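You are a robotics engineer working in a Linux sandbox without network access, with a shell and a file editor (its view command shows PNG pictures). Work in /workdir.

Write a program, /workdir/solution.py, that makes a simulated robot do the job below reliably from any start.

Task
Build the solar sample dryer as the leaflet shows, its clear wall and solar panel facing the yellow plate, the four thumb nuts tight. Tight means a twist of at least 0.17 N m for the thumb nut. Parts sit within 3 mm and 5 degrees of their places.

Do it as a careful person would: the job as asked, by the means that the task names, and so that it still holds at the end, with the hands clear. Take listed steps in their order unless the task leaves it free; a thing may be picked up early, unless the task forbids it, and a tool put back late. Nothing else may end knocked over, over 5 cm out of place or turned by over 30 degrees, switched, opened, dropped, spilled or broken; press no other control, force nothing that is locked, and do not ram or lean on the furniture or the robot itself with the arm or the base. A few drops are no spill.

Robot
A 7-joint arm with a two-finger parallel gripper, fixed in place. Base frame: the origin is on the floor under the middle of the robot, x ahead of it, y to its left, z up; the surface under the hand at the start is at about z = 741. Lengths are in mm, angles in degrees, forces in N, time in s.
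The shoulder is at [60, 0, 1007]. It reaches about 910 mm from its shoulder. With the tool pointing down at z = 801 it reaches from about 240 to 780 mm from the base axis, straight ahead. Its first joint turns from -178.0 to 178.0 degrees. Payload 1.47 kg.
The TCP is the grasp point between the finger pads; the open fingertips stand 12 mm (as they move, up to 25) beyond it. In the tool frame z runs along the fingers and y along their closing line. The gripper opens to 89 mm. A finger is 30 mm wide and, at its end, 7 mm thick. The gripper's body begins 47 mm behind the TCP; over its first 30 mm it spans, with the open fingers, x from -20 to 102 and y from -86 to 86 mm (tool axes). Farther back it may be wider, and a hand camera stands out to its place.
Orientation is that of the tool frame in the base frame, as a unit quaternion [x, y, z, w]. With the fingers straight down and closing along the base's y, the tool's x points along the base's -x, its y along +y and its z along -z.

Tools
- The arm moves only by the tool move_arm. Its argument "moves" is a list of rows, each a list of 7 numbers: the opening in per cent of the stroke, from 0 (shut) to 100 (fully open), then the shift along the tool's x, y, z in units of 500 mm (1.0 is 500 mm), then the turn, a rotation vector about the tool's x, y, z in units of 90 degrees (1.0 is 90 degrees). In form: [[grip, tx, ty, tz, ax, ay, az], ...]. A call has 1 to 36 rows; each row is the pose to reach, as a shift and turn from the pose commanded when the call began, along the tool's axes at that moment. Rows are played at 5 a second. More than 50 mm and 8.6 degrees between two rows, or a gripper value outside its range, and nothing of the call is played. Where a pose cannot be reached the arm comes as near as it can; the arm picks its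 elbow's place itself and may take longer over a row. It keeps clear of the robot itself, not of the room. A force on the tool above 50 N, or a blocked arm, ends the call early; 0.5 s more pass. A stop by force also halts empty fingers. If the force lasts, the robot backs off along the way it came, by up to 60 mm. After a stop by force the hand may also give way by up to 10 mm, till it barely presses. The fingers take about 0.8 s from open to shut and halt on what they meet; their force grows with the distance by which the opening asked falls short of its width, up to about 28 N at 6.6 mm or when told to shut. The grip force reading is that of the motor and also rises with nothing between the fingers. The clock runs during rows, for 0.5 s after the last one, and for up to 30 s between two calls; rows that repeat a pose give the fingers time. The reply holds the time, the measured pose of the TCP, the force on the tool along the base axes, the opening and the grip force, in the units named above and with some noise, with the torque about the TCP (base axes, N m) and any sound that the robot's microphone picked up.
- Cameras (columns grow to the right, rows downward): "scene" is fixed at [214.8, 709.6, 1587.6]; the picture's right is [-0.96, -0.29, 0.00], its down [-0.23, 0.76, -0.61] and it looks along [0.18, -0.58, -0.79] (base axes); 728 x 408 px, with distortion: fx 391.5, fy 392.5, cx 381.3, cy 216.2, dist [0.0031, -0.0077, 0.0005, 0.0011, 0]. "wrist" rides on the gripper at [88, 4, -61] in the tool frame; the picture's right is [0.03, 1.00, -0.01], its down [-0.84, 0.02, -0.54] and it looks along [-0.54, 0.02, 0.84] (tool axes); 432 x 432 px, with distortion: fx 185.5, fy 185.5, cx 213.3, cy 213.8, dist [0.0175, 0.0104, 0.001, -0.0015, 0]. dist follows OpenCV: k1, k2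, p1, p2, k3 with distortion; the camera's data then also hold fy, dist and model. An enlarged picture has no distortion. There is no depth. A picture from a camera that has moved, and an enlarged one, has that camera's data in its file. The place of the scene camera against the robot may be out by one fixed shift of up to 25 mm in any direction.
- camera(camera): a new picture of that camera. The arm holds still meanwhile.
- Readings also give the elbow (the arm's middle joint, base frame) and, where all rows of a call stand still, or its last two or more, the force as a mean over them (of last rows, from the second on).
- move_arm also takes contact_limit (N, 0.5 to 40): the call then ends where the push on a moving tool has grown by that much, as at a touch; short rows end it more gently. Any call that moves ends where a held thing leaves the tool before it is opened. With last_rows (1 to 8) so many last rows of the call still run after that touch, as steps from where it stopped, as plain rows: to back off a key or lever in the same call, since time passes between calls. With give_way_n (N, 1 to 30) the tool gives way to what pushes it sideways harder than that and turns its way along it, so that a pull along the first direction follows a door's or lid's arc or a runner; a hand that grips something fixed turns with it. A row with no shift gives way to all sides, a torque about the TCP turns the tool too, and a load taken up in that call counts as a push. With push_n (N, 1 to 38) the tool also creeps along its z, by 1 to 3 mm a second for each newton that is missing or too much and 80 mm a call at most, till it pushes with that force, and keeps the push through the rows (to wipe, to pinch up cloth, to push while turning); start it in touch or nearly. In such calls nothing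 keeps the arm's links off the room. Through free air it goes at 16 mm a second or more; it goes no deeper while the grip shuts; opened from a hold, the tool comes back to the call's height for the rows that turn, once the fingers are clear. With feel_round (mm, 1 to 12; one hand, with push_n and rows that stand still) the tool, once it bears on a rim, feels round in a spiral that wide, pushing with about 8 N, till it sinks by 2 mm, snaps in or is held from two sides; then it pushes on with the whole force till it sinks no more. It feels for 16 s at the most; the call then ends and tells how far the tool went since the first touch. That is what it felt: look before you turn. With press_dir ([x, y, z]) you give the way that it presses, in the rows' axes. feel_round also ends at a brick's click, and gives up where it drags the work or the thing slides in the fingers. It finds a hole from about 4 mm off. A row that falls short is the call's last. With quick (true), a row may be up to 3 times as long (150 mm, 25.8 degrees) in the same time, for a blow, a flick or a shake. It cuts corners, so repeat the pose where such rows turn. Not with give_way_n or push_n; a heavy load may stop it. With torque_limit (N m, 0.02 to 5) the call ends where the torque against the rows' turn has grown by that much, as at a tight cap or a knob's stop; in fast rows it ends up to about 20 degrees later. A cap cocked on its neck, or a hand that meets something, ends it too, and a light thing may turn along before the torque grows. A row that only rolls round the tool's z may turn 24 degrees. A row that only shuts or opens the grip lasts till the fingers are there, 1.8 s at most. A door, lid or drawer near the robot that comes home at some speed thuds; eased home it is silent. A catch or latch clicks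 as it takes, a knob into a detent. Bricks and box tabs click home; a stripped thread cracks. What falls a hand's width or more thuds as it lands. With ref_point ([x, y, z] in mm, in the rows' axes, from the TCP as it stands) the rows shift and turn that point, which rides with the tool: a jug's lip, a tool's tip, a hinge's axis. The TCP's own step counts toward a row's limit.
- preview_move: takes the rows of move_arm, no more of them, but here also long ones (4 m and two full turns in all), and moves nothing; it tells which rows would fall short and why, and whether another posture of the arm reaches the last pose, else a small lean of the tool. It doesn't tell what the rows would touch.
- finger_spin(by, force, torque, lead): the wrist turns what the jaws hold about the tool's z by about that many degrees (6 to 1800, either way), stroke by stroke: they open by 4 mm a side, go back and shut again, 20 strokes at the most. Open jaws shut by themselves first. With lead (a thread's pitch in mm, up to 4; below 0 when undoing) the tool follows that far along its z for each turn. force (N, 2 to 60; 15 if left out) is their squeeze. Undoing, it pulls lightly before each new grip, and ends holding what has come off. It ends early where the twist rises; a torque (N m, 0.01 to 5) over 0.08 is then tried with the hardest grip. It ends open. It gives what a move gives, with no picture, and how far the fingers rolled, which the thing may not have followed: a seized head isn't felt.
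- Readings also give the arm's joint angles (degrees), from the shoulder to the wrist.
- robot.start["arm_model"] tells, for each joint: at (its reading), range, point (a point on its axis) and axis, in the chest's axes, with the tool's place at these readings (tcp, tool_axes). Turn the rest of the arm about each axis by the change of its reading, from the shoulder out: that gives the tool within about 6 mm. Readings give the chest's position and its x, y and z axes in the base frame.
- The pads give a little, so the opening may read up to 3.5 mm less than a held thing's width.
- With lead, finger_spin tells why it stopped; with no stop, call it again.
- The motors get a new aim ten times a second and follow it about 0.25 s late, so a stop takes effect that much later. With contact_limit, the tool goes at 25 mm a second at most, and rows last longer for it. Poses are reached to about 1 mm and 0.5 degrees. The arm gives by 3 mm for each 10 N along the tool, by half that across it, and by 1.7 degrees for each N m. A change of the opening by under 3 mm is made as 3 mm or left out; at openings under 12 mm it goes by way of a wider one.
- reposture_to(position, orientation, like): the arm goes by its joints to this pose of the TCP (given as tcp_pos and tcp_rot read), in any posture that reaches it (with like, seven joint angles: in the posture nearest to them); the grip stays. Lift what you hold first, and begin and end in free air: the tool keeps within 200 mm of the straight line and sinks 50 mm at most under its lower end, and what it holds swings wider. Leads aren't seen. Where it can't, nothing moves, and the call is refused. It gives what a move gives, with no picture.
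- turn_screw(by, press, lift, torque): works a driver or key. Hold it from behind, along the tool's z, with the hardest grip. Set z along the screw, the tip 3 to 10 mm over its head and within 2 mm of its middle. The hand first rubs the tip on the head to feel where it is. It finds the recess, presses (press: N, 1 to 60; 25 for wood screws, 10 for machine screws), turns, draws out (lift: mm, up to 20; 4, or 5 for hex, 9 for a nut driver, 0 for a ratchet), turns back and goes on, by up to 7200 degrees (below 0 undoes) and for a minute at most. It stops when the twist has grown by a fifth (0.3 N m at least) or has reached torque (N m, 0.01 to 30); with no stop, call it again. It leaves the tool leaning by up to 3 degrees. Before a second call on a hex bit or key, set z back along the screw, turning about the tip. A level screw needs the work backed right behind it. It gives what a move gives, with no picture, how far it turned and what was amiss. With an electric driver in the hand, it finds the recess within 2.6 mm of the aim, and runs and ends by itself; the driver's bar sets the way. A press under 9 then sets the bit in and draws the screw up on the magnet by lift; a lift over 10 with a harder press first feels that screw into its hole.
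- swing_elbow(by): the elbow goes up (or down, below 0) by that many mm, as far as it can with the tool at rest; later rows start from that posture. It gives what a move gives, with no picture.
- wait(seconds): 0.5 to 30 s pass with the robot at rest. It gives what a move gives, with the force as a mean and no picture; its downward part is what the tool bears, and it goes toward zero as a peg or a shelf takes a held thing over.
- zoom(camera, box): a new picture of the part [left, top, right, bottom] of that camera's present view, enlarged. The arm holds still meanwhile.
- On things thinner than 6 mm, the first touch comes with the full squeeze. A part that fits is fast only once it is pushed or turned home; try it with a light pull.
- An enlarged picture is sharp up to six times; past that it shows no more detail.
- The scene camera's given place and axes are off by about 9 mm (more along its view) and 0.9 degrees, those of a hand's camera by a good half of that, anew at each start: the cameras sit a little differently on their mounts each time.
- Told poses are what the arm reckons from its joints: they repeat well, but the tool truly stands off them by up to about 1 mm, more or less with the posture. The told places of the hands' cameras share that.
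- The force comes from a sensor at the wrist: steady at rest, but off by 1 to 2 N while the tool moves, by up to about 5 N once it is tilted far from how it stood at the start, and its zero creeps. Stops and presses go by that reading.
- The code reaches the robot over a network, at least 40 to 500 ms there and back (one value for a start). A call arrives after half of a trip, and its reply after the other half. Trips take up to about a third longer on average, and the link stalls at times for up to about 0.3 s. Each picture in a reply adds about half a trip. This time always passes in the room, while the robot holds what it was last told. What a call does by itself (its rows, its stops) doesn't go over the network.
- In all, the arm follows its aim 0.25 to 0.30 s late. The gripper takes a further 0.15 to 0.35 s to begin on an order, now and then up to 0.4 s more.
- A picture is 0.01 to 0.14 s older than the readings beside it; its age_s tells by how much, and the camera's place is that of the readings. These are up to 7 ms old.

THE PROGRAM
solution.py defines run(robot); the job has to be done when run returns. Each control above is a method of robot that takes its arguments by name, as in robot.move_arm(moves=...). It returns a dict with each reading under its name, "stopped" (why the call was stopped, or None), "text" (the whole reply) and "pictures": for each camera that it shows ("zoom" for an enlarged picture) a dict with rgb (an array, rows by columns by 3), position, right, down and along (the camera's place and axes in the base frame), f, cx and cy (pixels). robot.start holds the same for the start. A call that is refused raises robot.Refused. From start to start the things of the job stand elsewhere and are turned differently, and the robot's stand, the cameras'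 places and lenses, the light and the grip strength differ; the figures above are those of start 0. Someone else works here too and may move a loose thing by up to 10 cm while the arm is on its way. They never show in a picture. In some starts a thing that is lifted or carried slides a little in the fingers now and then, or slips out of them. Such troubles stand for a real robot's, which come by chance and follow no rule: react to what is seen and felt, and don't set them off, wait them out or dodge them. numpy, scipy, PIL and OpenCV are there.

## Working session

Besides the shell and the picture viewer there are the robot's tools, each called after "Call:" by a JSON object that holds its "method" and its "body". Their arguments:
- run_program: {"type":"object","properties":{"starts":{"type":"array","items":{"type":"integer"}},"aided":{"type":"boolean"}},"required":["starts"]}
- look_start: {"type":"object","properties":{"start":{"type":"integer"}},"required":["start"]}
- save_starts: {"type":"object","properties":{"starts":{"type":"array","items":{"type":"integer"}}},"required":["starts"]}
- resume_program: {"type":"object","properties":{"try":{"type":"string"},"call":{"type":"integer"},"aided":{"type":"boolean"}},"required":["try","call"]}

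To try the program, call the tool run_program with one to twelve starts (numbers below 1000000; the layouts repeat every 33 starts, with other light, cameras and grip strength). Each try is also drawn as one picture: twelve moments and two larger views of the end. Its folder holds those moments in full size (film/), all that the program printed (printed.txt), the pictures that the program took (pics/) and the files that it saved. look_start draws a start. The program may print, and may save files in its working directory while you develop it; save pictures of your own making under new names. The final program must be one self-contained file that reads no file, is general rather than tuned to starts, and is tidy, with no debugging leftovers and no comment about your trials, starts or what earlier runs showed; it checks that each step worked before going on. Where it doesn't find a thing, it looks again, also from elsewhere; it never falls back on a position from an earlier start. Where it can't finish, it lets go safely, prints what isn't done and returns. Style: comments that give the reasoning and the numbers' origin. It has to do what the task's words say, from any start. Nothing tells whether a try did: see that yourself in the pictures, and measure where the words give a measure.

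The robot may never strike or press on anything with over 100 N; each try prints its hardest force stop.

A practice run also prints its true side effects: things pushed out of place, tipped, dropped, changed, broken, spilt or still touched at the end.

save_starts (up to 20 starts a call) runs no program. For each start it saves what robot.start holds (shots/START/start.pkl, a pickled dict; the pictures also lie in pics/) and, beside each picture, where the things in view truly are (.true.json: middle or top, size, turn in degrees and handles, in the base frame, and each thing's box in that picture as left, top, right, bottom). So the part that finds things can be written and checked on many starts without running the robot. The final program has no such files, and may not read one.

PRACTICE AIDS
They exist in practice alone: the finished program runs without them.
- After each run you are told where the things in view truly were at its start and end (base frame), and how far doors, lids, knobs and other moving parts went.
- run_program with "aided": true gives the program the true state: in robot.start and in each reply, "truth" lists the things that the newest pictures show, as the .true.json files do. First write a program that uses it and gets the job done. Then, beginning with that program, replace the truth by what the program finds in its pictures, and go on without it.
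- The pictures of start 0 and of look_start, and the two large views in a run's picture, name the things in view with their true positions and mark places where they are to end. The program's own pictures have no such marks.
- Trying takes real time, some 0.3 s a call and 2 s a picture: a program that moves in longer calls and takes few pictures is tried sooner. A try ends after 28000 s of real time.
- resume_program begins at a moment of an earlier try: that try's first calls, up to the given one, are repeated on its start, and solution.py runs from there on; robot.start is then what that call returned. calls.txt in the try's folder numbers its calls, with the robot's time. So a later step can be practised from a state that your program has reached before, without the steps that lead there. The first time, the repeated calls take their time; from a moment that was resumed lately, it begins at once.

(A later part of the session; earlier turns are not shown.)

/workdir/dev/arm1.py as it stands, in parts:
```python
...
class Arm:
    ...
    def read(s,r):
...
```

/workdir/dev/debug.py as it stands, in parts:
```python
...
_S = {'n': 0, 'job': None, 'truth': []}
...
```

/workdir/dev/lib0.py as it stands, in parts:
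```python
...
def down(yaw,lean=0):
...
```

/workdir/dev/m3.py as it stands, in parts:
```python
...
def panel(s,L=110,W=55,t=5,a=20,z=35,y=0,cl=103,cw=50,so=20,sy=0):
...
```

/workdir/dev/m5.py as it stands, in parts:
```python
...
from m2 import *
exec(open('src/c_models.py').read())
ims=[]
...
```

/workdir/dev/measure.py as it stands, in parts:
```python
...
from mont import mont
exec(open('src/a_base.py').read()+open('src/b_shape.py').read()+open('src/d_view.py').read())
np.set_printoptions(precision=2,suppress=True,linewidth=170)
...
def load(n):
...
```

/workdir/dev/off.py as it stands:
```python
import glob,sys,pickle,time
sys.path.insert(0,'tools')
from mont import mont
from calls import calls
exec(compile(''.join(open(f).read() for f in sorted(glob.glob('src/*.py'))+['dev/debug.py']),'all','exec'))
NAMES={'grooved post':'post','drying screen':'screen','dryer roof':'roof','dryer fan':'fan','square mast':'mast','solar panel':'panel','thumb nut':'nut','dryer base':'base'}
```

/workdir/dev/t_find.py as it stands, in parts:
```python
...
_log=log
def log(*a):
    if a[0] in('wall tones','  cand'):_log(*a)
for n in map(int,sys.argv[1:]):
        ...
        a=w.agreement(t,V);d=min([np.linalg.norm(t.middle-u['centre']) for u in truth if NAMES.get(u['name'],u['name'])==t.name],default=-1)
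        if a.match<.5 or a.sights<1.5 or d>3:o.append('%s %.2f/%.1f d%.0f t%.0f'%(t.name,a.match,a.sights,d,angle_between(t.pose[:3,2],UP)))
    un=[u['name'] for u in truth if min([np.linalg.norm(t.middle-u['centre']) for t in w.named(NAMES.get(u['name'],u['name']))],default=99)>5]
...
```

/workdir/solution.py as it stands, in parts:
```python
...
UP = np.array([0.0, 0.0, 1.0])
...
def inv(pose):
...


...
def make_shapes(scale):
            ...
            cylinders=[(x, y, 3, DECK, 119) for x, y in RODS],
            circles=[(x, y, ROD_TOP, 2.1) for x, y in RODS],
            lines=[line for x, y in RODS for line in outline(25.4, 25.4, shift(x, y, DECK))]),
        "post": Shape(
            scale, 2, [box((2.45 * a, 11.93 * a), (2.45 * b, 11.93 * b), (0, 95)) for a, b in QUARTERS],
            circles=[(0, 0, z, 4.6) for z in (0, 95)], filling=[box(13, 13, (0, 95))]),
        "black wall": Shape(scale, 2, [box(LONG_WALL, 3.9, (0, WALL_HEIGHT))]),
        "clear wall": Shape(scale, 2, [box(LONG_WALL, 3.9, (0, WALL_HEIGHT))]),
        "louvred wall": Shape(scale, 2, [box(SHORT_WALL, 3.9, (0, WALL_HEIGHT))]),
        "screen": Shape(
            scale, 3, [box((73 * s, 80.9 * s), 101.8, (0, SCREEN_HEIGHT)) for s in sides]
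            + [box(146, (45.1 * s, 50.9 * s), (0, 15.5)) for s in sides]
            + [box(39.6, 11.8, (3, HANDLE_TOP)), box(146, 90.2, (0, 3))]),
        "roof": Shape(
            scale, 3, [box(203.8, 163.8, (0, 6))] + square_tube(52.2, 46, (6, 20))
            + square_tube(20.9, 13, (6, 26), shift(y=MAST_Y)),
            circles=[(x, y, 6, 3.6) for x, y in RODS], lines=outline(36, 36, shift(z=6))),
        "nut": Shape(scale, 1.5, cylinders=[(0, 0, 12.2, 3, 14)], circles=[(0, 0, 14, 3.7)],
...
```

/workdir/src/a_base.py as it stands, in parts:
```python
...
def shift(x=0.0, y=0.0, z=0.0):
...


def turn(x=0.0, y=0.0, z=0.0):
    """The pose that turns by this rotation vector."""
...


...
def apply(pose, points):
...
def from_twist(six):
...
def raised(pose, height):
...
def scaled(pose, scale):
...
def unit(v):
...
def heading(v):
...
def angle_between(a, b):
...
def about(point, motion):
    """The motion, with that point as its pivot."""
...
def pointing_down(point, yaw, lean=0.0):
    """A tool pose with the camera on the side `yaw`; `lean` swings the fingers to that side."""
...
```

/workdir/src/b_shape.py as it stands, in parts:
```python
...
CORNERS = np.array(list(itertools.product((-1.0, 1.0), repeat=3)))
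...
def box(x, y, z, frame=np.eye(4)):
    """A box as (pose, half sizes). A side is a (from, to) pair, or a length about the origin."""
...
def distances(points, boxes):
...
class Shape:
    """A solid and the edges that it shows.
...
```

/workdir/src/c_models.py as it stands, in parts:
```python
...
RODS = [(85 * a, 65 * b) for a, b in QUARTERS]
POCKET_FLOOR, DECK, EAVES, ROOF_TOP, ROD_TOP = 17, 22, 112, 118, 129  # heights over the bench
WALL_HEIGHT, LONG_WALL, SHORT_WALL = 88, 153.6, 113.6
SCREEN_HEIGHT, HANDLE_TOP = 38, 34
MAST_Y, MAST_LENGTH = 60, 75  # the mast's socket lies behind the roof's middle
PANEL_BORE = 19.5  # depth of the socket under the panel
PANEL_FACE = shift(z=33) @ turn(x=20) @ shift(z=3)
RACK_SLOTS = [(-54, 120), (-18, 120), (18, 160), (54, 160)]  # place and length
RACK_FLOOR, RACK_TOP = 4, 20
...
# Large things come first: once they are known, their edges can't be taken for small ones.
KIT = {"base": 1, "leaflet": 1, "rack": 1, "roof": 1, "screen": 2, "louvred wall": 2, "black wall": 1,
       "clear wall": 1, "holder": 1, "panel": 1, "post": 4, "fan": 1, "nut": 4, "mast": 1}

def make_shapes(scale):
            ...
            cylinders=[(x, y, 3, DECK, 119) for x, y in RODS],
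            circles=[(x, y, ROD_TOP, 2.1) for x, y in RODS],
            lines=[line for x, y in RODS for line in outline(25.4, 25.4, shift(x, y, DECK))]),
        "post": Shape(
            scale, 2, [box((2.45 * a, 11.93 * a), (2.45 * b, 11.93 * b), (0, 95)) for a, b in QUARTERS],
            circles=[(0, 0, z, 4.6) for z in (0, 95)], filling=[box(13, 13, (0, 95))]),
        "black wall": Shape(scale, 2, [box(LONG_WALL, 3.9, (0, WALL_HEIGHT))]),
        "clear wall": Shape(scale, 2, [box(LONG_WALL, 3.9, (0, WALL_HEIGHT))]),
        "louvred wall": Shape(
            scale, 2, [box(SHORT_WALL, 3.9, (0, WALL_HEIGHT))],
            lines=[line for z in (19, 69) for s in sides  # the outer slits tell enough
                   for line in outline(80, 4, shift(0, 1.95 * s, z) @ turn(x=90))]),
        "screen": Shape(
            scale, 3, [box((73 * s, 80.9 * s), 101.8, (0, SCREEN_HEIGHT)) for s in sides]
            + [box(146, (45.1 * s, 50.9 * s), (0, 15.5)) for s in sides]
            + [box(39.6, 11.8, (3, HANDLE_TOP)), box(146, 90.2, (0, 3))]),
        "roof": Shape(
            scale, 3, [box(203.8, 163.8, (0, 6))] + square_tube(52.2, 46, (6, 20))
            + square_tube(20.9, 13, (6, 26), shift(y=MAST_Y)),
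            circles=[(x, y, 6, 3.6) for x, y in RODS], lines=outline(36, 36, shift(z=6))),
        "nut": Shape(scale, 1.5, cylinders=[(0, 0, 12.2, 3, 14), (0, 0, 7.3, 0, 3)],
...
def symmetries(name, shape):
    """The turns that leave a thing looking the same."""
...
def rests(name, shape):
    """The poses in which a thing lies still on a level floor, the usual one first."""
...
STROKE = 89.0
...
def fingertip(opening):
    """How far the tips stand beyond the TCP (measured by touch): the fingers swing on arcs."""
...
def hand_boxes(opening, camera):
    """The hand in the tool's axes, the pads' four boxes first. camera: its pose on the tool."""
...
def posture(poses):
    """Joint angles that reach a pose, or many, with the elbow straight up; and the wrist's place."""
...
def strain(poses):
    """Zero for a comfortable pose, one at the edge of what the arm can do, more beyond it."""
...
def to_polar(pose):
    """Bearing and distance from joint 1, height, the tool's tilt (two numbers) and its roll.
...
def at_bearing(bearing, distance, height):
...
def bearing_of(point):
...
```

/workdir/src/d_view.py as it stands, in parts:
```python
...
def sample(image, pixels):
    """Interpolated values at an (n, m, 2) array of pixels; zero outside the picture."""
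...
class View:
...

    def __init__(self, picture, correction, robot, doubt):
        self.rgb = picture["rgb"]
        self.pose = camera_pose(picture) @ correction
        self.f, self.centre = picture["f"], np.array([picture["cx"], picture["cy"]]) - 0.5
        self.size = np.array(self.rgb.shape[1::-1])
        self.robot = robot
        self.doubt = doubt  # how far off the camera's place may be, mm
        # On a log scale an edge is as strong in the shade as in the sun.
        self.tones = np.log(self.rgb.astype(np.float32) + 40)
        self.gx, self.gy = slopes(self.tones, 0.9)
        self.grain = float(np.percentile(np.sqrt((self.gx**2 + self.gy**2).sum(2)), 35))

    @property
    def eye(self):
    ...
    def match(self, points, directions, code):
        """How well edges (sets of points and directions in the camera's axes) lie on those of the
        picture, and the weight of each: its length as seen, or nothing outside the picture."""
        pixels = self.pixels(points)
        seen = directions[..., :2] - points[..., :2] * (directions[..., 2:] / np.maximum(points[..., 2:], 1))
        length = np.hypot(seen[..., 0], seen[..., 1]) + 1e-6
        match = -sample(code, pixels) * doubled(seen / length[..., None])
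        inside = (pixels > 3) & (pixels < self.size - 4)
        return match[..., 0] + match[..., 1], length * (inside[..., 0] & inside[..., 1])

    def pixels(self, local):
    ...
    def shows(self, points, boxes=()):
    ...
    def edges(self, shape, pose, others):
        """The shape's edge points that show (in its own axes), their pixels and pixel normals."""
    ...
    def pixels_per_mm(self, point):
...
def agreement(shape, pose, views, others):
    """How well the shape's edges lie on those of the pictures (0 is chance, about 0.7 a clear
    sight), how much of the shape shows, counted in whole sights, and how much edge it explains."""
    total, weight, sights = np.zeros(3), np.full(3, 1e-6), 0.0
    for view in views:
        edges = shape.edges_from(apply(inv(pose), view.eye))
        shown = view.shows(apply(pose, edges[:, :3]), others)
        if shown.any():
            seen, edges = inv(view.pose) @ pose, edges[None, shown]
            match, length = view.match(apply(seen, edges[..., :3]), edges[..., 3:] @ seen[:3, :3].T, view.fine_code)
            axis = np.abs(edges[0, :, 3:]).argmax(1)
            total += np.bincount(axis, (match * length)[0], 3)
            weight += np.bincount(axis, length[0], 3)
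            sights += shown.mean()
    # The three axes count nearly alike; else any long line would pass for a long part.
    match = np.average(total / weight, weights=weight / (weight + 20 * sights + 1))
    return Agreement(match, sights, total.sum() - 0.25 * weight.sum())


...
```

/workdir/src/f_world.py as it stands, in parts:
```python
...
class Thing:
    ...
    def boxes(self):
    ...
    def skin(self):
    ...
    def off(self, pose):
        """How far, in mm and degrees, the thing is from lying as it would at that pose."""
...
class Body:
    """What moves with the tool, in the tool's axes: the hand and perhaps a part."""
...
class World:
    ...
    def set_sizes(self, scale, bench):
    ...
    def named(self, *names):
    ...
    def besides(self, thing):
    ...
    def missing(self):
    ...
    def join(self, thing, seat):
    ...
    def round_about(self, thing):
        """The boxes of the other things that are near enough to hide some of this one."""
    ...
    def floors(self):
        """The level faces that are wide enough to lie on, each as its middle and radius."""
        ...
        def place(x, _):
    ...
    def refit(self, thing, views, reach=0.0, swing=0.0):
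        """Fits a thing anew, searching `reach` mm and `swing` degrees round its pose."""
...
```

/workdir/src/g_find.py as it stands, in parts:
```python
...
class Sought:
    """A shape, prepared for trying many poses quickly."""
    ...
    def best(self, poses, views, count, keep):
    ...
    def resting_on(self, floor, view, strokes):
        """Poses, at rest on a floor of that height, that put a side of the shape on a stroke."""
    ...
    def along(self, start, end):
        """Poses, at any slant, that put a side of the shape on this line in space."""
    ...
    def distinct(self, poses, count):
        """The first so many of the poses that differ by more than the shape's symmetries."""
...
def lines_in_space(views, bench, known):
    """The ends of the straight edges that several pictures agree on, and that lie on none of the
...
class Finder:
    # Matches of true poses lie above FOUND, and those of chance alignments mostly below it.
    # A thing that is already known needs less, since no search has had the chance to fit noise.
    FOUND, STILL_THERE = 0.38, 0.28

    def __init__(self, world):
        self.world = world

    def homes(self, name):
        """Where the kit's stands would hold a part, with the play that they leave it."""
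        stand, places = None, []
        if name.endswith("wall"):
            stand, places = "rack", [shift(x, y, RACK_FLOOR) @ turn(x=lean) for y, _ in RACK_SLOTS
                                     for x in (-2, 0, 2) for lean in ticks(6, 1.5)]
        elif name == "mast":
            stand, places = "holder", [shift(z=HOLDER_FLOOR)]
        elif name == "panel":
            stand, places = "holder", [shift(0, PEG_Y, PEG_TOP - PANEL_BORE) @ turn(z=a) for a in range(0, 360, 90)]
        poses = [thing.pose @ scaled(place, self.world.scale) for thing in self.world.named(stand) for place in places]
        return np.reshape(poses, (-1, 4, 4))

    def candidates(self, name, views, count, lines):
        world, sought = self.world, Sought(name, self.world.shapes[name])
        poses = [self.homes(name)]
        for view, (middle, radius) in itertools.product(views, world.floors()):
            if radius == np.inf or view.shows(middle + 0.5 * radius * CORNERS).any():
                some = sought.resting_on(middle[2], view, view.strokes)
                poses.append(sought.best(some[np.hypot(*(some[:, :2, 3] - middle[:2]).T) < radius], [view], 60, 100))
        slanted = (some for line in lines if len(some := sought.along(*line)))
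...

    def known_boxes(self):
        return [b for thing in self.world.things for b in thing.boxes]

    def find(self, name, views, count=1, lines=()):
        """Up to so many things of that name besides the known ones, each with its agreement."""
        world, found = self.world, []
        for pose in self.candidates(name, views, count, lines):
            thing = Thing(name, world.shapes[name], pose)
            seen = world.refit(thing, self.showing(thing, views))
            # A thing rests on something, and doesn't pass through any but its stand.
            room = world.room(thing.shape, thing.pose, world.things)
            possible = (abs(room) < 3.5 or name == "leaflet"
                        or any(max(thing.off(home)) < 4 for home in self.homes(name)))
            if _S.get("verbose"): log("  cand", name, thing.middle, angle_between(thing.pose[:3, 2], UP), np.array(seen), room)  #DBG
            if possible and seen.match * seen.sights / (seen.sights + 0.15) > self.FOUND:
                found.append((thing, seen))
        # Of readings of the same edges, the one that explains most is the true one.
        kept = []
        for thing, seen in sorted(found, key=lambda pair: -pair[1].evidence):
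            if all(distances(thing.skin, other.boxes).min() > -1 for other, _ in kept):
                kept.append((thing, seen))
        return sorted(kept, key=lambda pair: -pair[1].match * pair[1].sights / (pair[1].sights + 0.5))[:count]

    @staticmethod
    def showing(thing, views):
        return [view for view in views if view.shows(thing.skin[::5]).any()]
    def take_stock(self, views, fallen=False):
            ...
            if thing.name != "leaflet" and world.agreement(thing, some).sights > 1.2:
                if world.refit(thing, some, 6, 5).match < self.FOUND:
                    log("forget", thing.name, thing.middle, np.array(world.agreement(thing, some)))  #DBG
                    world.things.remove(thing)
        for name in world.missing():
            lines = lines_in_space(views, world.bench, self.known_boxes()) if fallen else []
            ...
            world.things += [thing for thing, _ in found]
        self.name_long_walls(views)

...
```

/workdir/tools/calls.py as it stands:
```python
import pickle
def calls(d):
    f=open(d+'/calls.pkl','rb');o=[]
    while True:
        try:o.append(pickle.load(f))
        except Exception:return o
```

View /workdir/v/a.png

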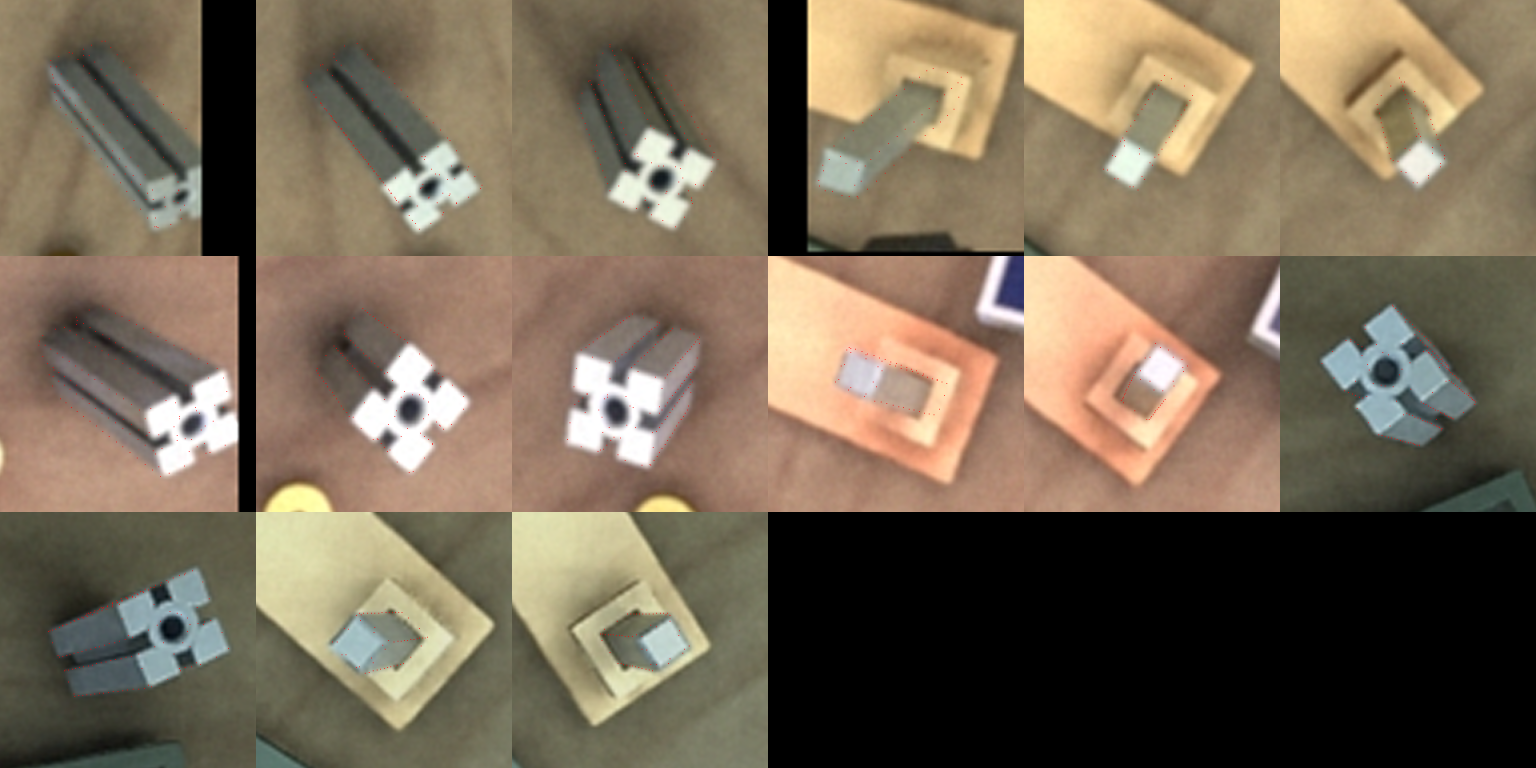

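```bash
cd /workdir && cat > tools/ed.py <<'E'
"""from ed import *; f('src/x.py'); rep(a,b); cut(a,b,new) replaces from a up to (not including) b. Saves at once."""
_p=None
def f(p):
    global _p;_p=p
def rep(a,b):
    t=open(_p).read();assert t.count(a)>=1,('missing',a);assert t.count(a)==1,('twice',a);open(_p,'w').write(t.replace(a,b))
def cut(a,b,new):
    t=open(_p).read();i=t.index(a);j=t.index(b,i+1) if b else len(t);open(_p,'w').write(t[:i]+new+t[j:])
E
PYTHONPATH=tools python - <<'E'
from ed import *
f('src/d_view.py')
rep('''.sum(2)), 35))
''','''.sum(2)), 35))
        self.free = np.pad(np.ones(self.size[::-1] - 8, np.float32), 4)  # where edges count
''')
rep('''or nothing outside the picture."""''','''or nothing where edges don't count."""''')
rep('''        inside = (pixels > 3) & (pixels < self.size - 4)
        return match[..., 0] + match[..., 1], length * (inside[..., 0] & inside[..., 1])
''','''        return match[..., 0] + match[..., 1], length * sample(self.free, pixels)

    def without(self, shape, pose, others):
        """This view, with the edges of that shape no longer counting."""
        _, pixels, normals = self.edges(shape, pose, others)
        view = copy.copy(self)
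        view.free = self.free.copy()
        runs = normals[:, ::-1] * [0.5, -0.5] * shape.spacing * self.pixels_per_mm(apply(pose, shape.middle))
        cv2.polylines(view.free, np.rint(np.stack([pixels - runs, pixels + runs], 1)).astype(np.int32), False, 0, 2)
        return view
''')
f('src/g_find.py')
cut('    def candidates','    def known_boxes','''    def suggestions(self, sought, views, lines):
        """Poses that the pictures' strokes, and those lines in space, suggest; the best first."""
        poses = []
        for view, (middle, radius) in itertools.product(views, self.world.floors()):
            if radius == np.inf or view.shows(middle + 0.5 * radius * CORNERS).any():
                some = sought.resting_on(middle[2], view, view.strokes)
                poses.append(sought.best(some[np.hypot(*(some[:, :2, 3] - middle[:2]).T) < radius], [view], 60, 100))
        slanted = (some for line in lines if len(some := sought.along(*line)))
        poses += [sought.best(some, views, 60, 20) for some in itertools.islice(slanted, 100)]
        poses = sought.best(np.concatenate(poses), views, 160, 3000)
        return poses[distances(poses[:, :3] @ np.r_[sought.shape.middle, 1], self.known_boxes()) > 1][:800]

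''')
cut('    def find(','        # Of readings','''    def find(self, name, views, count=1, lines=()):
        """Up to so many things of that name besides the known ones, each with its agreement."""
        sought = Sought(name, self.world.shapes[name])
        found = self.confirm(name, sought.distinct(sought.best(self.homes(name), views, 160, 100), 8), views)
        if len(found) < count:
            poses = sought.distinct(self.suggestions(sought, views, lines), 3 * count + 6)
            found = self.confirm(name, [thing.pose for thing, _ in found] + poses, views)
        if _S.get("verbose"): log("  cand", name, *["|" * (k == count) + "%.2f/%.1f" % s[:2] for k, (t, s) in enumerate(found[:count + 2])])  #DBG
        return found[:count]

    def confirm(self, name, poses, views):
        """The things that these poses turn into when fitted, if they hold up; the surest first."""
        world, found = self.world, []
        for pose in poses:
            thing = Thing(name, world.shapes[name], pose)
            seen = world.refit(thing, self.showing(thing, views))
            # A thing rests on something, and doesn't pass through any but its stand.
            room = world.room(thing.shape, thing.pose, world.things)
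            if seen.match * seen.sights / (seen.sights + 0.3) > self.FOUND and (
                    abs(room) < 3.5 or name == "leaflet" or any(max(thing.off(p)) < 4 for p in self.homes(name))):
                found.append((thing, seen))
''')
rep('(pair[1].sights + 0.5))[:count]','(pair[1].sights + 0.3))')
cut('    # Matches of true','    def __init__','''    FOUND = 0.28  # even a blurred, grainy camera matches a true pose better than this

''')
cut('        for name in world.missing():','        self.name_long','''        unexplained, explained = views, 0
        for name in world.missing():
            for thing in world.things[explained:]:
                others = world.round_about(thing)
                unexplained = [view.without(thing.shape, thing.pose, others) for view in unexplained]
            explained = len(world.things)
            lines = lines_in_space(unexplained, world.bench, self.known_boxes()) if fallen else []
            found = self.find(name, unexplained, world.wanted[name] - len(world.named(name)), lines)
            log("found", name, [(t.middle.round(), round(angle_between(t.pose[:3, 2], UP)), np.array(s[:2])) for t, s in found])  #DBG
            world.things += [thing for thing, _ in found]
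''')
f('dev/t_find.py')
rep("    if a[0] in('wall tones','  cand'):_log(*a)","    if a[0]=='  cand' and any('|' in x for x in a):print('    ',*a[1:])\n_S['verbose']=1")
rep("if a.match<.5 or a.sights<1.5 or d>3:","if a.match<.45 or (d>3 and t.name not in('nut','base')):")
E
(python dev/t_find.py 0 1 2 4 6 > /tmp/o1 2>&1 & python dev/t_find.py 7 8 10 15 16 > /tmp/o2 2>&1; wait); cat /tmp/o1 /tmp/o2
```

```text
     leaflet 0.82/1.3 |1.00/0.3
     roof 0.68/3.8 |0.47/0.5
     black wall 0.69/2.4 |0.61/2.2
     panel 0.65/3.1 |0.57/1.4 0.52/1.0
     fan 0.65/4.0 |0.67/0.9
     nut 0.94/3.0 0.88/4.0 0.83/5.4 0.82/4.8 |0.48/2.5
0 33s missing [] unmatched ['dryer base'] [0, 0] [52] [] 
     leaflet 0.90/1.1 |0.53/0.7
     louvred wall 0.60/2.8 0.56/2.6 |0.41/2.5
     black wall 0.79/2.1 |0.64/2.0
     fan 0.67/3.0 |0.40/2.0
1 37s missing [] unmatched [] [0, 0] [51] [] 
     black wall 0.67/1.8 |0.67/1.8
     panel 0.60/4.4 |0.48/0.9
     fan 0.62/3.0 |0.37/1.1
     nut 0.86/4.0 0.87/3.0 0.81/6.2 0.76/5.9 |0.46/1.9 0.43/1.0
2 52s missing [] unmatched ['dryer base'] [0, 0] [55] [] 
     leaflet 0.87/1.1 |0.40/3.0
     black wall 0.69/2.1 |0.59/2.0
     mast 0.53/3.3 |0.45/1.0 0.37/1.5
4 46s missing [] unmatched [] [0, 0] [50] [] 
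     leaflet 0.77/1.3 |0.36/3.8 0.41/0.7
     black wall 0.57/2.3 |0.48/2.1
     clear wall 0.48/2.1 |0.35/2.2
6 47s missing [] unmatched [] [0, 0] [53] [] louvred wall 0.40/3.0 d1 t0 | black wall 0.45/2.1 d3 t0 | post 0.44/3.3 d1 t0 | post 0.40/7.6 d2 t0 | post 0.41/3.6 d1 t0
     leaflet 0.78/0.6 |0.34/4.5
     roof 0.56/3.7 |0.49/0.4
     black wall 0.66/1.9 |0.46/1.6
7 28s missing [] unmatched [] [0, 1] [51] [] louvred wall 0.66/2.4 d3 t0
     leaflet 0.81/0.7 |0.36/3.7
     louvred wall 0.65/2.4 0.57/2.6 |0.35/2.2
     black wall 0.68/1.9 |0.58/1.8
     clear wall 0.58/1.8 |0.55/1.0
8 41s missing [] unmatched [] [0, -1] [54] ['panel'] mast 0.44/2.2 d1 t0
     leaflet 0.82/1.4 |0.33/3.9
     louvred wall 0.36/2.7 0.34/3.1 |0.32/3.3
     black wall 0.69/2.7 |0.64/2.4
     clear wall 0.64/2.4 |0.61/2.5
     post 0.58/2.2 0.54/2.8 0.52/3.3 0.49/4.1 |0.32/3.4
10 59s missing [] unmatched ['dryer base', 'louvred wall'] [0, 0] [17] [] louvred wall 0.37/2.5 d70 t5 | louvred wall 0.32/3.1 d2 t3
     leaflet 0.63/1.0 |0.35/3.0
     roof 0.52/4.1 |0.35/2.5
     black wall 0.72/2.1 |0.62/2.1
     panel 0.62/1.0 |0.36/1.6
15 41s missing [] unmatched ['dryer base'] [0, 0] [53] [] 
     leaflet 0.84/0.8 |0.36/3.7
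     black wall 0.73/2.1 |0.57/1.7
     clear wall 0.97/1.2 |0.57/1.7
     panel 0.58/2.5 |0.33/2.0
     fan 0.65/2.9 |0.35/1.5
16 45s missing [] unmatched ['black wall'] [0, -1] [17] ['panel'] black wall 0.72/1.9 d33 t1 | post 0.64/2.2 d3 t0
```

```bash
cd /workdir && PYTHONPATH=tools python - <<'E'
from ed import *
f('src/d_view.py')
rep("sights += shown.mean()","sights += np.count_nonzero(length) / len(shown)")
f('src/g_find.py')
rep("        return np.reshape(poses, (-1, 4, 4))","        return self.vacant(np.reshape(poses, (-1, 4, 4)), self.world.shapes[name])")
cut("        poses = sought.best(np.concatenate(poses), views, 160, 3000)","    def known_boxes",'''        return self.vacant(sought.best(np.concatenate(poses), views, 160, 3000), sought.shape)[:800]

    def vacant(self, poses, shape):
        """The poses that don't put the shape's middle where a known thing is."""
        middles = poses[:, :3] @ np.r_[shape.middle, 1]
        vacant = distances(middles, self.known_boxes()) > 1
        for thing in self.world.things:
            vacant &= np.linalg.norm(middles - thing.middle, axis=1) > 10
        return poses[vacant]

''')
cut("        sought = Sought(name","        if _S.get",'''        shapes, at_home = self.world.shapes, []
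        # A short wall would fit on a long one's edges and the other way round, so both are tried.
        for rival in (name, "black wall" if name == "louvred wall" else "louvred wall")[:1 + name.endswith("wall")]:
            sought = Sought(rival, shapes[rival])
            poses = sought.distinct(sought.best(self.homes(rival), views, 160, 120), 10)
            at_home += [Thing(rival, shapes[rival], pose) for pose in poses]
        found = [(thing, seen) for thing, seen in self.confirm(at_home, views) if thing.name == name]
        if len(found) < count:
            sought = Sought(name, shapes[name])
            poses = sought.distinct(self.suggestions(sought, views, lines), 3 * count + 6)
            found = self.confirm([thing for thing, _ in found] + [Thing(name, shapes[name], p) for p in poses], views)
''')
cut("    def confirm","            seen = world.refit",'''    def confirm(self, guesses, views):
        """Those of the guessed things that hold up when they are fitted; the surest first."""
        world, found = self.world, []
        for thing in guesses:
''')
rep('''abs(room) < 3.5 or name == "leaflet" or any(max(thing.off(p)) < 4 for p in self.homes(name))):''','''abs(room) < 3.5 or thing.name == "leaflet"
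                    or any(max(thing.off(home)) < 4 for home in self.homes(thing.name))):''')
f('src/c_models.py')
rep('''"louvred wall": 2, "black wall": 1,
       "clear wall": 1,''','''"black wall": 1, "clear wall": 1,
       "louvred wall": 2,''')
f('dev/t_find.py')
rep("and any('|' in x for x in a)","and a[1] not in('leaflet','black wall') and any('|' in x for x in a)")
E
(python dev/t_find.py 0 1 2 4 6 > /tmp/o1 2>&1 & python dev/t_find.py 7 8 10 15 16 > /tmp/o2 2>&1; wait); cat /tmp/o1 /tmp/o2
```

```text
     roof 0.68/3.8 |0.47/0.5
     panel 0.65/3.0 |0.57/1.4 0.52/1.0
     fan 0.65/4.0 |0.67/0.9
     nut 0.94/3.0 0.88/4.0 0.83/5.4 0.82/4.7 |0.48/1.7
0 30s missing [] unmatched ['dryer base'] [0, 0] [52] [] 
     fan 0.67/3.0 |0.40/2.0
1 38s missing [] unmatched [] [0, 0] [51] [] 
     panel 0.59/4.1 |0.48/0.9
     fan 0.62/3.0 |0.37/1.1
     nut 0.86/4.0 0.87/3.0 0.81/6.2 0.76/5.9 |0.46/1.9 0.43/1.0
2 46s missing [] unmatched ['dryer base'] [0, 0] [55] [] 
     mast 0.53/2.8 |0.45/1.0 0.37/1.5
4 40s missing [] unmatched [] [0, 0] [50] [] 
6 48s missing [] unmatched [] [0, 0] [53] [] black wall 0.45/2.1 d3 t0 | louvred wall 0.40/3.0 d1 t0 | post 0.44/3.3 d1 t0 | post 0.40/7.6 d2 t0 | post 0.41/3.6 d1 t0
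     roof 0.56/3.7 |0.49/0.4
7 27s missing [] unmatched [] [0, 1] [51] [] louvred wall 0.66/2.4 d3 t0
8 39s missing [] unmatched [] [0, -1] [54] ['panel'] mast 0.44/2.2 d1 t0
     post 0.58/2.2 0.54/2.8 0.52/3.3 0.49/4.1 |0.33/2.5
10 51s missing [] unmatched ['dryer base'] [0, 0] [17] [] louvred wall 0.32/3.1 d2 t3 | louvred wall 0.32/2.9 d1 t4
     roof 0.52/4.1 |0.35/2.5
     panel 0.62/1.0 |0.36/1.6
15 37s missing [] unmatched ['dryer base'] [0, 0] [53] [] 
     louvred wall 0.62/1.7 0.56/2.0 |0.33/1.8
     panel 0.58/2.5 |0.33/2.0
     fan 0.65/2.9 |0.35/1.5
16 43s missing [] unmatched [] [0, -1] [51] ['panel'] post 0.64/2.2 d3 t0
```

```bash
cd /workdir && PYTHONPATH=tools python - <<'E'
from ed import *
f('src/c_models.py')
cut('        "louvred wall": Shape(','        "screen": Shape','''        "louvred wall": Shape(scale, 2, [box(SHORT_WALL, 3.9, (0, WALL_HEIGHT))]),
''')
f('src/g_find.py')
rep("self.confirm(at_home, views)","self.confirm(at_home, views, self.EXPECTED)")
rep('''            found = self.confirm([thing for thing, _ in found] + [Thing(name, shapes[name], p) for p in poses], views)
''','''            guesses = [thing for thing, _ in found] + [Thing(name, shapes[name], pose) for pose in poses]
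            found = self.confirm(guesses, views, self.FOUND)
''')
rep("def confirm(self, guesses, views):","def confirm(self, guesses, views, least):")
rep("0.3) > self.FOUND and","0.3) > least and")
rep('''better than this
''','''better than this
    EXPECTED = 0.2  # less will do where no wide search has had the chance to fit noise
''')
rep("world.refit(thing, some, 6, 5).match < self.FOUND","world.refit(thing, some, 6, 5).match < self.FOUND")
E
cat > src/h_plan.py <<'E'
# ---------------------------------------------------------------------------------------------
# Planning: which grasp takes a part to its seat, by way of which stops to grip it anew, and
# which shove helps where no grasp will do
# ---------------------------------------------------------------------------------------------

class Grasp:
    """A tool pose in a part's axes. In `frame`, it closes across `width` along y, leans about
    that line, and has the pads' lowest point at `floor`."""

    def __init__(self, frame, width, floor, lean, cost):
        cos, sin = np.cos(np.radians(lean)), abs(np.sin(np.radians(lean)))
        # The point 10 mm behind the tips lies over the origin. The pads' corners have a radius of 4 mm.
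        height = floor + 4 + 6 * cos + 11 * sin
        self.tool = frame @ pointing_down([0, 0, height], 0, lean) @ shift(z=10 - fingertip(width))
        self.width, self.opening, self.cost = width, min(width + 15, STROKE), cost


LEANS = (0, 10, 20, 30, 40, 50, 60, -10, -20, -30, -40, -50)


def grasps_of(name, scale):
    lying, across = turn(y=90), turn(z=90)
    wall_end = (SHORT_WALL if name == "louvred wall" else LONG_WALL) / 2
    sites = {  # frame, width, floor, cost; the part's symmetries give the rest
        "post": [(shift(), 23.9, 67, 0), (shift(z=76) @ lying, 23.9, -10, 1)],
        "wall": [(shift(), 3.9, 60, 0),
                 (shift(wall_end - 35), 3.9, 40, 1),  # near a corner, for a wall that stands on end
                 (shift(wall_end - 25, 0, 44) @ turn(x=90), WALL_HEIGHT, -1.9, 2),  # lying flat, by its edges
                 (shift(z=44) @ turn(x=90), WALL_HEIGHT, -1.9, 2)],
        "screen": [(shift(), 11.8, 12, 0), (across, 39.6, 12, 1),  # by its handle
                   (shift(77) @ across, 7.9, 14, 3)],  # by an end plate
        "roof": [(shift(), 52.2, 7.5, 0), (across, 52.2, 7.5, 0)],  # by the fan's frame
        "nut": [(shift(), 24.4, 3.5, 0), (shift(z=13) @ lying, 24.4, -5, 1)],
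        "fan": [(shift(), 43.8, 16, 0),  # above the rim of the frame that it goes into
                (shift(z=19) @ lying, 43.8, -2, 1)],
        "mast": [(shift(), 12, 48, 0), (shift(z=62) @ lying, 12, -5, 1)],
        "panel": [(PANEL_FACE, 55.9, -13, 0)],
    }[name.split()[-1]]
    return [Grasp(scaled(frame, scale) @ turn(z=yaw), width * scale, floor * scale, lean, cost)
            for frame, width, floor, cost in sites for yaw in (0, 180) for lean in LEANS]


# Where a part may be set down: its pose in the axes of a host (or of the world, with no host),
# and the heights above that pose at which it may meet a rim on the way down.
Place = namedtuple("Place", "host pose rims")
Carry = namedtuple("Carry", "grasp tool place")  # tool: the grasp's pose on the part as it lies now


def effort(poses, rise):
    """What it costs to work at these tool poses, and to rise from them; infinite out of reach."""
    worst = np.maximum(strain(poses), strain(raised(poses, rise)))
    lean, roll = angle_between(poses[..., :3, 2], -UP), posture(poses)[0][6]
    return np.where((worst < 0.97) & (lean < 63), worst**2 + (lean / 35)**2 + (roll / 200)**2, np.inf)


class Planner:
    CARRY = 3.0  # the cost of each further pick, on the scale of effort()
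    WRIST = Body([box(110, 110, 110)])

    def __init__(self, world, cameras):
        self.world, self.cameras, self.hands = world, cameras, {}
        # What lies between the things' feet is known to be bench.
        feet = np.concatenate([thing.skin for thing in world.things])
        self.ground = cv2.convexHull(feet[np.abs(feet[:, 2] - world.bench) < 8, :2].astype(np.float32))

    def hand(self, opening):
        if opening not in self.hands:
            self.hands[opening] = Body(self.cameras.hand(opening))
        return self.hands[opening]

    def inland(self, point):
        return cv2.pointPolygonTest(self.ground, (float(point[0]), float(point[1])), True)

    def where(self, place):
        return self.world.named(place.host)[0].pose @ place.pose if place.host else place.pose

    def crowding(self, pose, opening, things):
        """What it costs that the hand has little room. The fingertips may come down to a floor."""
        room = min(self.world.room(self.hand(opening), raised(pose, 4), things),
                   self.world.room(self.WRIST, shift(*posture(pose)[1]), things))
        return (4 / room)**2 if room > 2.5 else np.inf

    def stops(self, thing):
        """Free places within easy reach to set the thing down, lying in each of its ways."""
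        world, shape = self.world, thing.shape
        others = world.besides(thing)
        spots = np.array([at_bearing(b, d, world.bench) for b in range(-80, 120, 4) for d in range(400, 640, 30)])
        spare = np.minimum(distances(spots + 15 * UP, [b for other in others for b in other.boxes]) - shape.radius,
                           [2 * self.inland(spot) - shape.radius for spot in spots])
        merit, places = np.minimum(spare, 70) - 0.04 * np.linalg.norm(spots - thing.middle, axis=1), []
        for _ in range(4):
            spot = spots[merit.argmax()]
            merit[np.linalg.norm(spots - spot, axis=1) < 90] = -np.inf
            for rest, yaw in itertools.product(rests(thing.name, shape), range(0, 360, 30)):
                pose = shift(*spot) @ turn(z=yaw) @ shift(*-apply(rest, shape.middle)[:2]) @ rest
                if world.room(shape, raised(pose, 8), others) > 7:
                    places.append(Place(None, pose, [0]))
        for y, length in RACK_SLOTS if thing.name.endswith("wall") and world.named("rack") else []:
            slot = scaled(shift(0, y, RACK_FLOOR), world.scale)
            on_end = shift(z=shape.size[0] / 2) @ turn(y=90) @ shift(*-shape.middle)
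            middle = apply(world.named("rack")[0].pose @ slot, shape.middle)
            if all(np.linalg.norm(other.middle - middle) > 20 for other in others):
                places += [Place("rack", pose, [(RACK_TOP - RACK_FLOOR) * world.scale, 0])
                           for pose in [slot @ on_end] + [slot] * int(length * world.scale > shape.size[0])]
        return places

    def carry(self, thing, seat):
        """The first carry on the cheapest way to the seat, or None if there is no way.

        Places are the nodes of a graph, and a grasp that works at two of them links them. Room for
        the hand is slow to reckon, so it is checked only along the way that looks best so far.
        """
        others, turns = self.world.besides(thing), np.array(symmetries(thing.name, thing.shape))
        grasps = [g for g in grasps_of(thing.name, self.world.scale)
                  if distances(apply(inv(g.tool), thing.shape.skin), self.hand(g.opening).boxes[-6:]).min() > 4]
        places = [Place(None, thing.pose, [0]), seat] + self.stops(thing)
        tools = np.array([turns @ grasp.tool for grasp in grasps])
        costs = np.array([effort(self.where(place) @ tools, place.rims[0] + 25) for place in places])
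        costs += np.array([grasp.cost / 2 for grasp in grasps])[:, None]
        checked = set()
        while True:
            least = costs.min(2)
            links = (least[:, None] + least).min(2) + self.CARRY
            before = dijkstra(np.where(np.isfinite(links), links, 0), indices=0, return_predecessors=True)[1]
            if before[1] < 0:
                return None
            uses, node = [], 1
            while node:
                g = (least[node] + least[before[node]]).argmin()
                uses = [(n, g, costs[n, g].argmin()) for n in (before[node], node)] + uses
                node = before[node]
            if checked.issuperset(uses):
                (_, g, first), (n, _, second) = uses[:2]
                log("plan", thing.name, [(int(n), int(g), round(costs[n, g, s], 1), to_polar(self.where(places[n]) @ tools[g, s]).round()) for n, g, s in uses])  #DBG
                pose = places[n].pose @ turns[second] @ inv(turns[first])
                return Carry(grasps[g], tools[g, first], places[n]._replace(pose=pose))
            for n, g, s in set(uses) - checked:
                pose = self.where(places[n]) @ tools[g, s]
                costs[n, g, s] += self.crowding(pose, grasps[g].opening, others)
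                checked.add((n, g, s))
                if self.world.room(self.hand(grasps[g].opening), pose, []) < -1.5:
                    # The bench is in the way wherever the part lies like this.
                    alike = [np.allclose(self.where(p)[2], self.where(places[n])[2]) for p in places]
                    costs[alike, g, s] = np.inf

    def touch(self, thing, pose, point, orientation, back, clearance):
        """The shut hand's pose with its tips drawn back from a point of the thing, which lies at
        `pose`, until they are that clear of it."""
        hand = shift(*apply(pose, point)) @ orientation @ shift(z=-fingertip(0))
        fingers = apply(inv(pose) @ hand, self.fingers)
        way, length = back @ pose[:3, :3], 200.0
        while length > 0 and (free := distances(fingers + length * way, thing.shape.boxes).min() - clearance) > 0.1:
            length -= free
        return shift(*back * length) @ hand

    @cached_property
    def fingers(self):
        return skin(self.hand(0).boxes[:6], 4)

    def stroke(self, thing, poses, point, back, press):
        """The cheapest path of the shut fingertips that takes the thing through those poses,
        touching it from the side `back` of that point. Returns the cost and the path."""
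        others, start = self.world.besides(thing), apply(poses[0], point)
        ways = np.array([turn(z=side) @ turn(y=-lean) @ pointing_down([0, 0, 0], heading(back + 1e-3 * (
            apply(poses[-1], point) - start)) - side + roll) for lean in range(0, 50, 10)
            for side in bearing_of(start)[0] + np.array([0, -40, 40, 180] if lean else [0]) for roll in range(0, 360, 90)])
        efforts = np.max([effort(shift(*apply(pose, point) + 25 * back) @ ways @ shift(z=-fingertip(0)), 40)
                          for pose in poses], 0)
        for k in np.argsort(efforts)[:np.isfinite(efforts).sum()]:
            path = [self.touch(thing, poses[0], point, ways[k], back, 5)]
            if np.isfinite(effort(path[0], 40) + self.crowding(path[0], 0, self.world.things)):
                path += [self.touch(thing, pose, point, ways[k], back, -press) for pose in poses]
                cost = max(effort(pose, 0) + self.crowding(pose, 0, others) for pose in path)
                if np.isfinite(cost):
                    return cost, path
        return np.inf, None

    def righting(self, panel):
        """A tipped panel can't be gripped. A fingertip on the raised side of its face rolls it
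        over the rim of its socket; from a tilt of 17 degrees on it falls upright by itself."""
        scale, tilt = self.world.scale, angle_between(panel.pose[:3, 2], UP)
        uphill = unit(panel.pose[2, :3] * [1, 1, 0])
        rim, axis = apply(panel.pose, -9.5 * scale * uphill), unit(np.cross(panel.pose[:3, 2], UP))
        point = scale * apply(PANEL_FACE, np.clip(60 * uphill, [-45, -20, 0], [45, 20, 0])) - 3 * UP
        poses = [about(rim, turn(*axis * angle)) @ panel.pose for angle in np.linspace(0, tilt - 8, 16)]
        return self.stroke(panel, poses, point, UP, 1.0)[1]

    def shove(self, thing):
        """The fingertips' path that slides a thing to where it is easier to grip, or None."""
        world, others = self.world, self.world.besides(thing)
        if thing.name == "panel" and 20 < angle_between(thing.pose[:3, 2], UP) < 90 and (path := self.righting(thing)):
            return path
        grasps = grasps_of(thing.name, world.scale)
        tools = np.array([np.array(symmetries(thing.name, thing.shape)) @ grasp.tool for grasp in grasps])
        # Pushed low, a thing doesn't topple. Only the panel's plate is out of reach down there.
        level = thing.skin[:, 2].min() + (18 if thing.name == "panel" else 1.2)
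        pushes = [(np.r_[apply(turn(z=a), [d, 0, 0]), 0, 0, 0], thing.middle) for a in range(0, 360, 30) for d in (40, 90)]
        if thing.name == "panel":
            pushes += [(np.r_[0, 0, 0, 0, 0, a], apply(thing.pose, [x, 0, 0])) for a in (-45, 45) for x in (-42, 42)]
        options = []
        for twist, point in pushes:
            poses = [about(thing.middle, from_twist(twist * k)) @ thing.pose for k in np.linspace(0, 1, 7)]
            rooms = [world.room(thing.shape, raised(pose, 4), others) for pose in poses]
            if min(rooms) > min(rooms[0], 3) - 0.5 and self.inland(apply(poses[-1], thing.shape.middle)) > min(
                    self.inland(thing.middle) - 1, 20):
                efforts = effort(poses[-1] @ tools, 25)
                easiest = np.transpose(np.unravel_index(np.argsort(efforts, None)[:12], efforts.shape))
                after = min(efforts[g, s] + self.crowding(poses[-1] @ tools[g, s], grasps[g].opening, others)
                            for g, s in easiest)
                options.append((min(after, 12) + np.linalg.norm(twist[:3]) / 60, poses, np.r_[point[:2], level]))
        for _, poses, point in sorted(options, key=lambda option: option[0]):
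            local = apply(inv(thing.pose), point)
            path = self.stroke(thing, poses, local, unit(point - apply(poses[-1], local)), 0)[1]
            if path:
                return path
        return None
E
cat > dev/t_plan.py <<'E'
exec(open('dev/off.py').read())
import json
def truth_of(n):
    T={}
    for f in glob.glob(f'shots/{n}/pics/*.true.json'):
        d=json.load(open(f));d=d if isinstance(d,list) else d.get('things',d)
        for t in d:T[(t['name'],tuple(t['centre']))]=t
    return list(T.values())
mount=pickle.load(open('data/0.pkl','rb'))[2]
class Cam:
    def hand(s,o):return hand_boxes(o,mount)
def world_of(n):
    T=truth_of(n);b=[t for t in T if t['name']=='dryer base'][0];w=World();w.set_sizes(b['size'][0]/210,b['foot_top_z'][0])
    for t in T:
        nm=NAMES.get(t['name'],t['name']);P=shift(*t['centre'][:2],t['foot_top_z'][0])@turn(z=t['yaw'])
        if t['tilt']>30:P=P@rests(nm,w.shapes[nm])[1]
        w.things.append(Thing(nm,w.shapes[nm],P))
    W=w.named('louvred wall','black wall','clear wall');m=np.mean([t.middle for t in W],0);d=w.named('black wall')[0].middle-m
    w.things.append(Thing('rack',w.shapes['rack'],shift(*m[:2],w.bench)@turn(z=heading(d)-90)))
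    return w
def seat_of(w,st):return Place('base',scaled(st[1],w.scale),[r*w.scale for r in st[2]])
if __name__=='__main__':
  _log=log
  for n in map(int,sys.argv[2:]):
    w=world_of(n);p=Planner(w,Cam());print('==',n)
    for st in STEPS:
        seat=seat_of(w,st)
        if not w.named(st[0]):continue
        t=w.named(st[0])[0];P=t.pose
        for k,pose in enumerate([P] if sys.argv[1]=='as' else [shift(*p.stops(t)[0].pose[:2,3],w.bench)@turn(z=np.random.rand()*360)@r for r in rests(t.name,t.shape) if r[2,2]<.99]):
            t.pose=pose;t0=time.time();L=[];log=lambda *a:L.append(a);c=p.carry(t,seat)
            if c is None:
                s=p.shove(t);print(t.name,'tilt %.0f'%angle_between(pose[:3,2],UP),'shove',s and (to_polar(s[0]).round(),to_polar(s[-1])[:3].round()),'%.0fs'%(time.time()-t0))
            elif len(L[0][2])>2 or sum(u[2] for u in L[0][2])>4 or sys.argv[1]!='as':print(t.name,'tilt %.0f'%angle_between(pose[:3,2],UP),[(u[0],u[1],float(u[2])) for u in L[0][2]],'%.0fs'%(time.time()-t0))
        w.join(t,seat.pose)
E
cat > src/j_job.py <<'E'
# The leaflet's steps: the part, its seat on the base, and the heights over the seat of the rims
# that it has to pass. A nut first comes to rest where the thread begins.
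THREAD = 5.8
STEPS = [*[("post", shift(x, y, POCKET_FLOOR), [ROD_TOP - POCKET_FLOOR, DECK - POCKET_FLOOR]) for x, y in RODS],
         ("black wall", shift(0, 65, DECK), [EAVES - DECK]),
         *[("louvred wall", shift(x, 0, DECK) @ turn(z=90), [EAVES - DECK]) for x in (-85, 85)],
         *[("screen", shift(z=z), [EAVES - z]) for z in (DECK, DECK + SCREEN_HEIGHT)],
         ("clear wall", shift(0, -65, DECK), [EAVES - DECK]),
         ("roof", shift(z=EAVES), [ROD_TOP - EAVES]),
         *[("nut", shift(x, y, ROOF_TOP + THREAD), [ROD_TOP - ROOF_TOP - THREAD]) for x, y in RODS],
         ("fan", shift(z=ROOF_TOP), [14]),
         ("mast", shift(0, MAST_Y, ROOF_TOP), [20]),
         ("panel", shift(0, MAST_Y, ROOF_TOP + MAST_LENGTH - PANEL_BORE), [PANEL_BORE])]
E
(python dev/t_plan.py as 0 1 2 3 4 5 6 7 8 9 > /tmp/o1 2>&1 & python dev/t_plan.py as 10 11 12 13 14 15 16 17 18 19 > /tmp/o2 2>&1; wait); cat /tmp/o1 /tmp/o2 | cut -c1-170 | head -90
```

```text
== 0
== 1
== 2
== 3
== 4
== 5
== 6
== 7
== 8
panel tilt 67 shove (array([ -3., 778., 805.,  -0.,  20., -29.]), array([ -4., 745., 787.])) 0s
== 9
panel tilt 0 [(0, 17, 3.1), (1, 17, 3.0)] 0s
== 10
panel tilt 0 shove (array([-68., 742., 774.,   0.,  10.,  35.]), array([-67., 714., 774.])) 0s
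== 11
panel tilt 0 shove (array([  4., 788., 776.,   1.,  20., -28.]), array([  6., 773., 776.])) 0s
== 12
panel tilt 0 shove (array([-23., 645., 777.,  -6.,   8., -41.]), array([-21., 670., 777.])) 1s
== 13
== 14
== 15
panel tilt 0 [(0, 6, 4.2), (1, 6, 3.9)] 0s
== 16
panel tilt 67 shove (array([ 30., 728., 799.,  13.,  15.,  43.]), array([ 28., 705., 781.])) 0s
== 17
== 18
== 19
```

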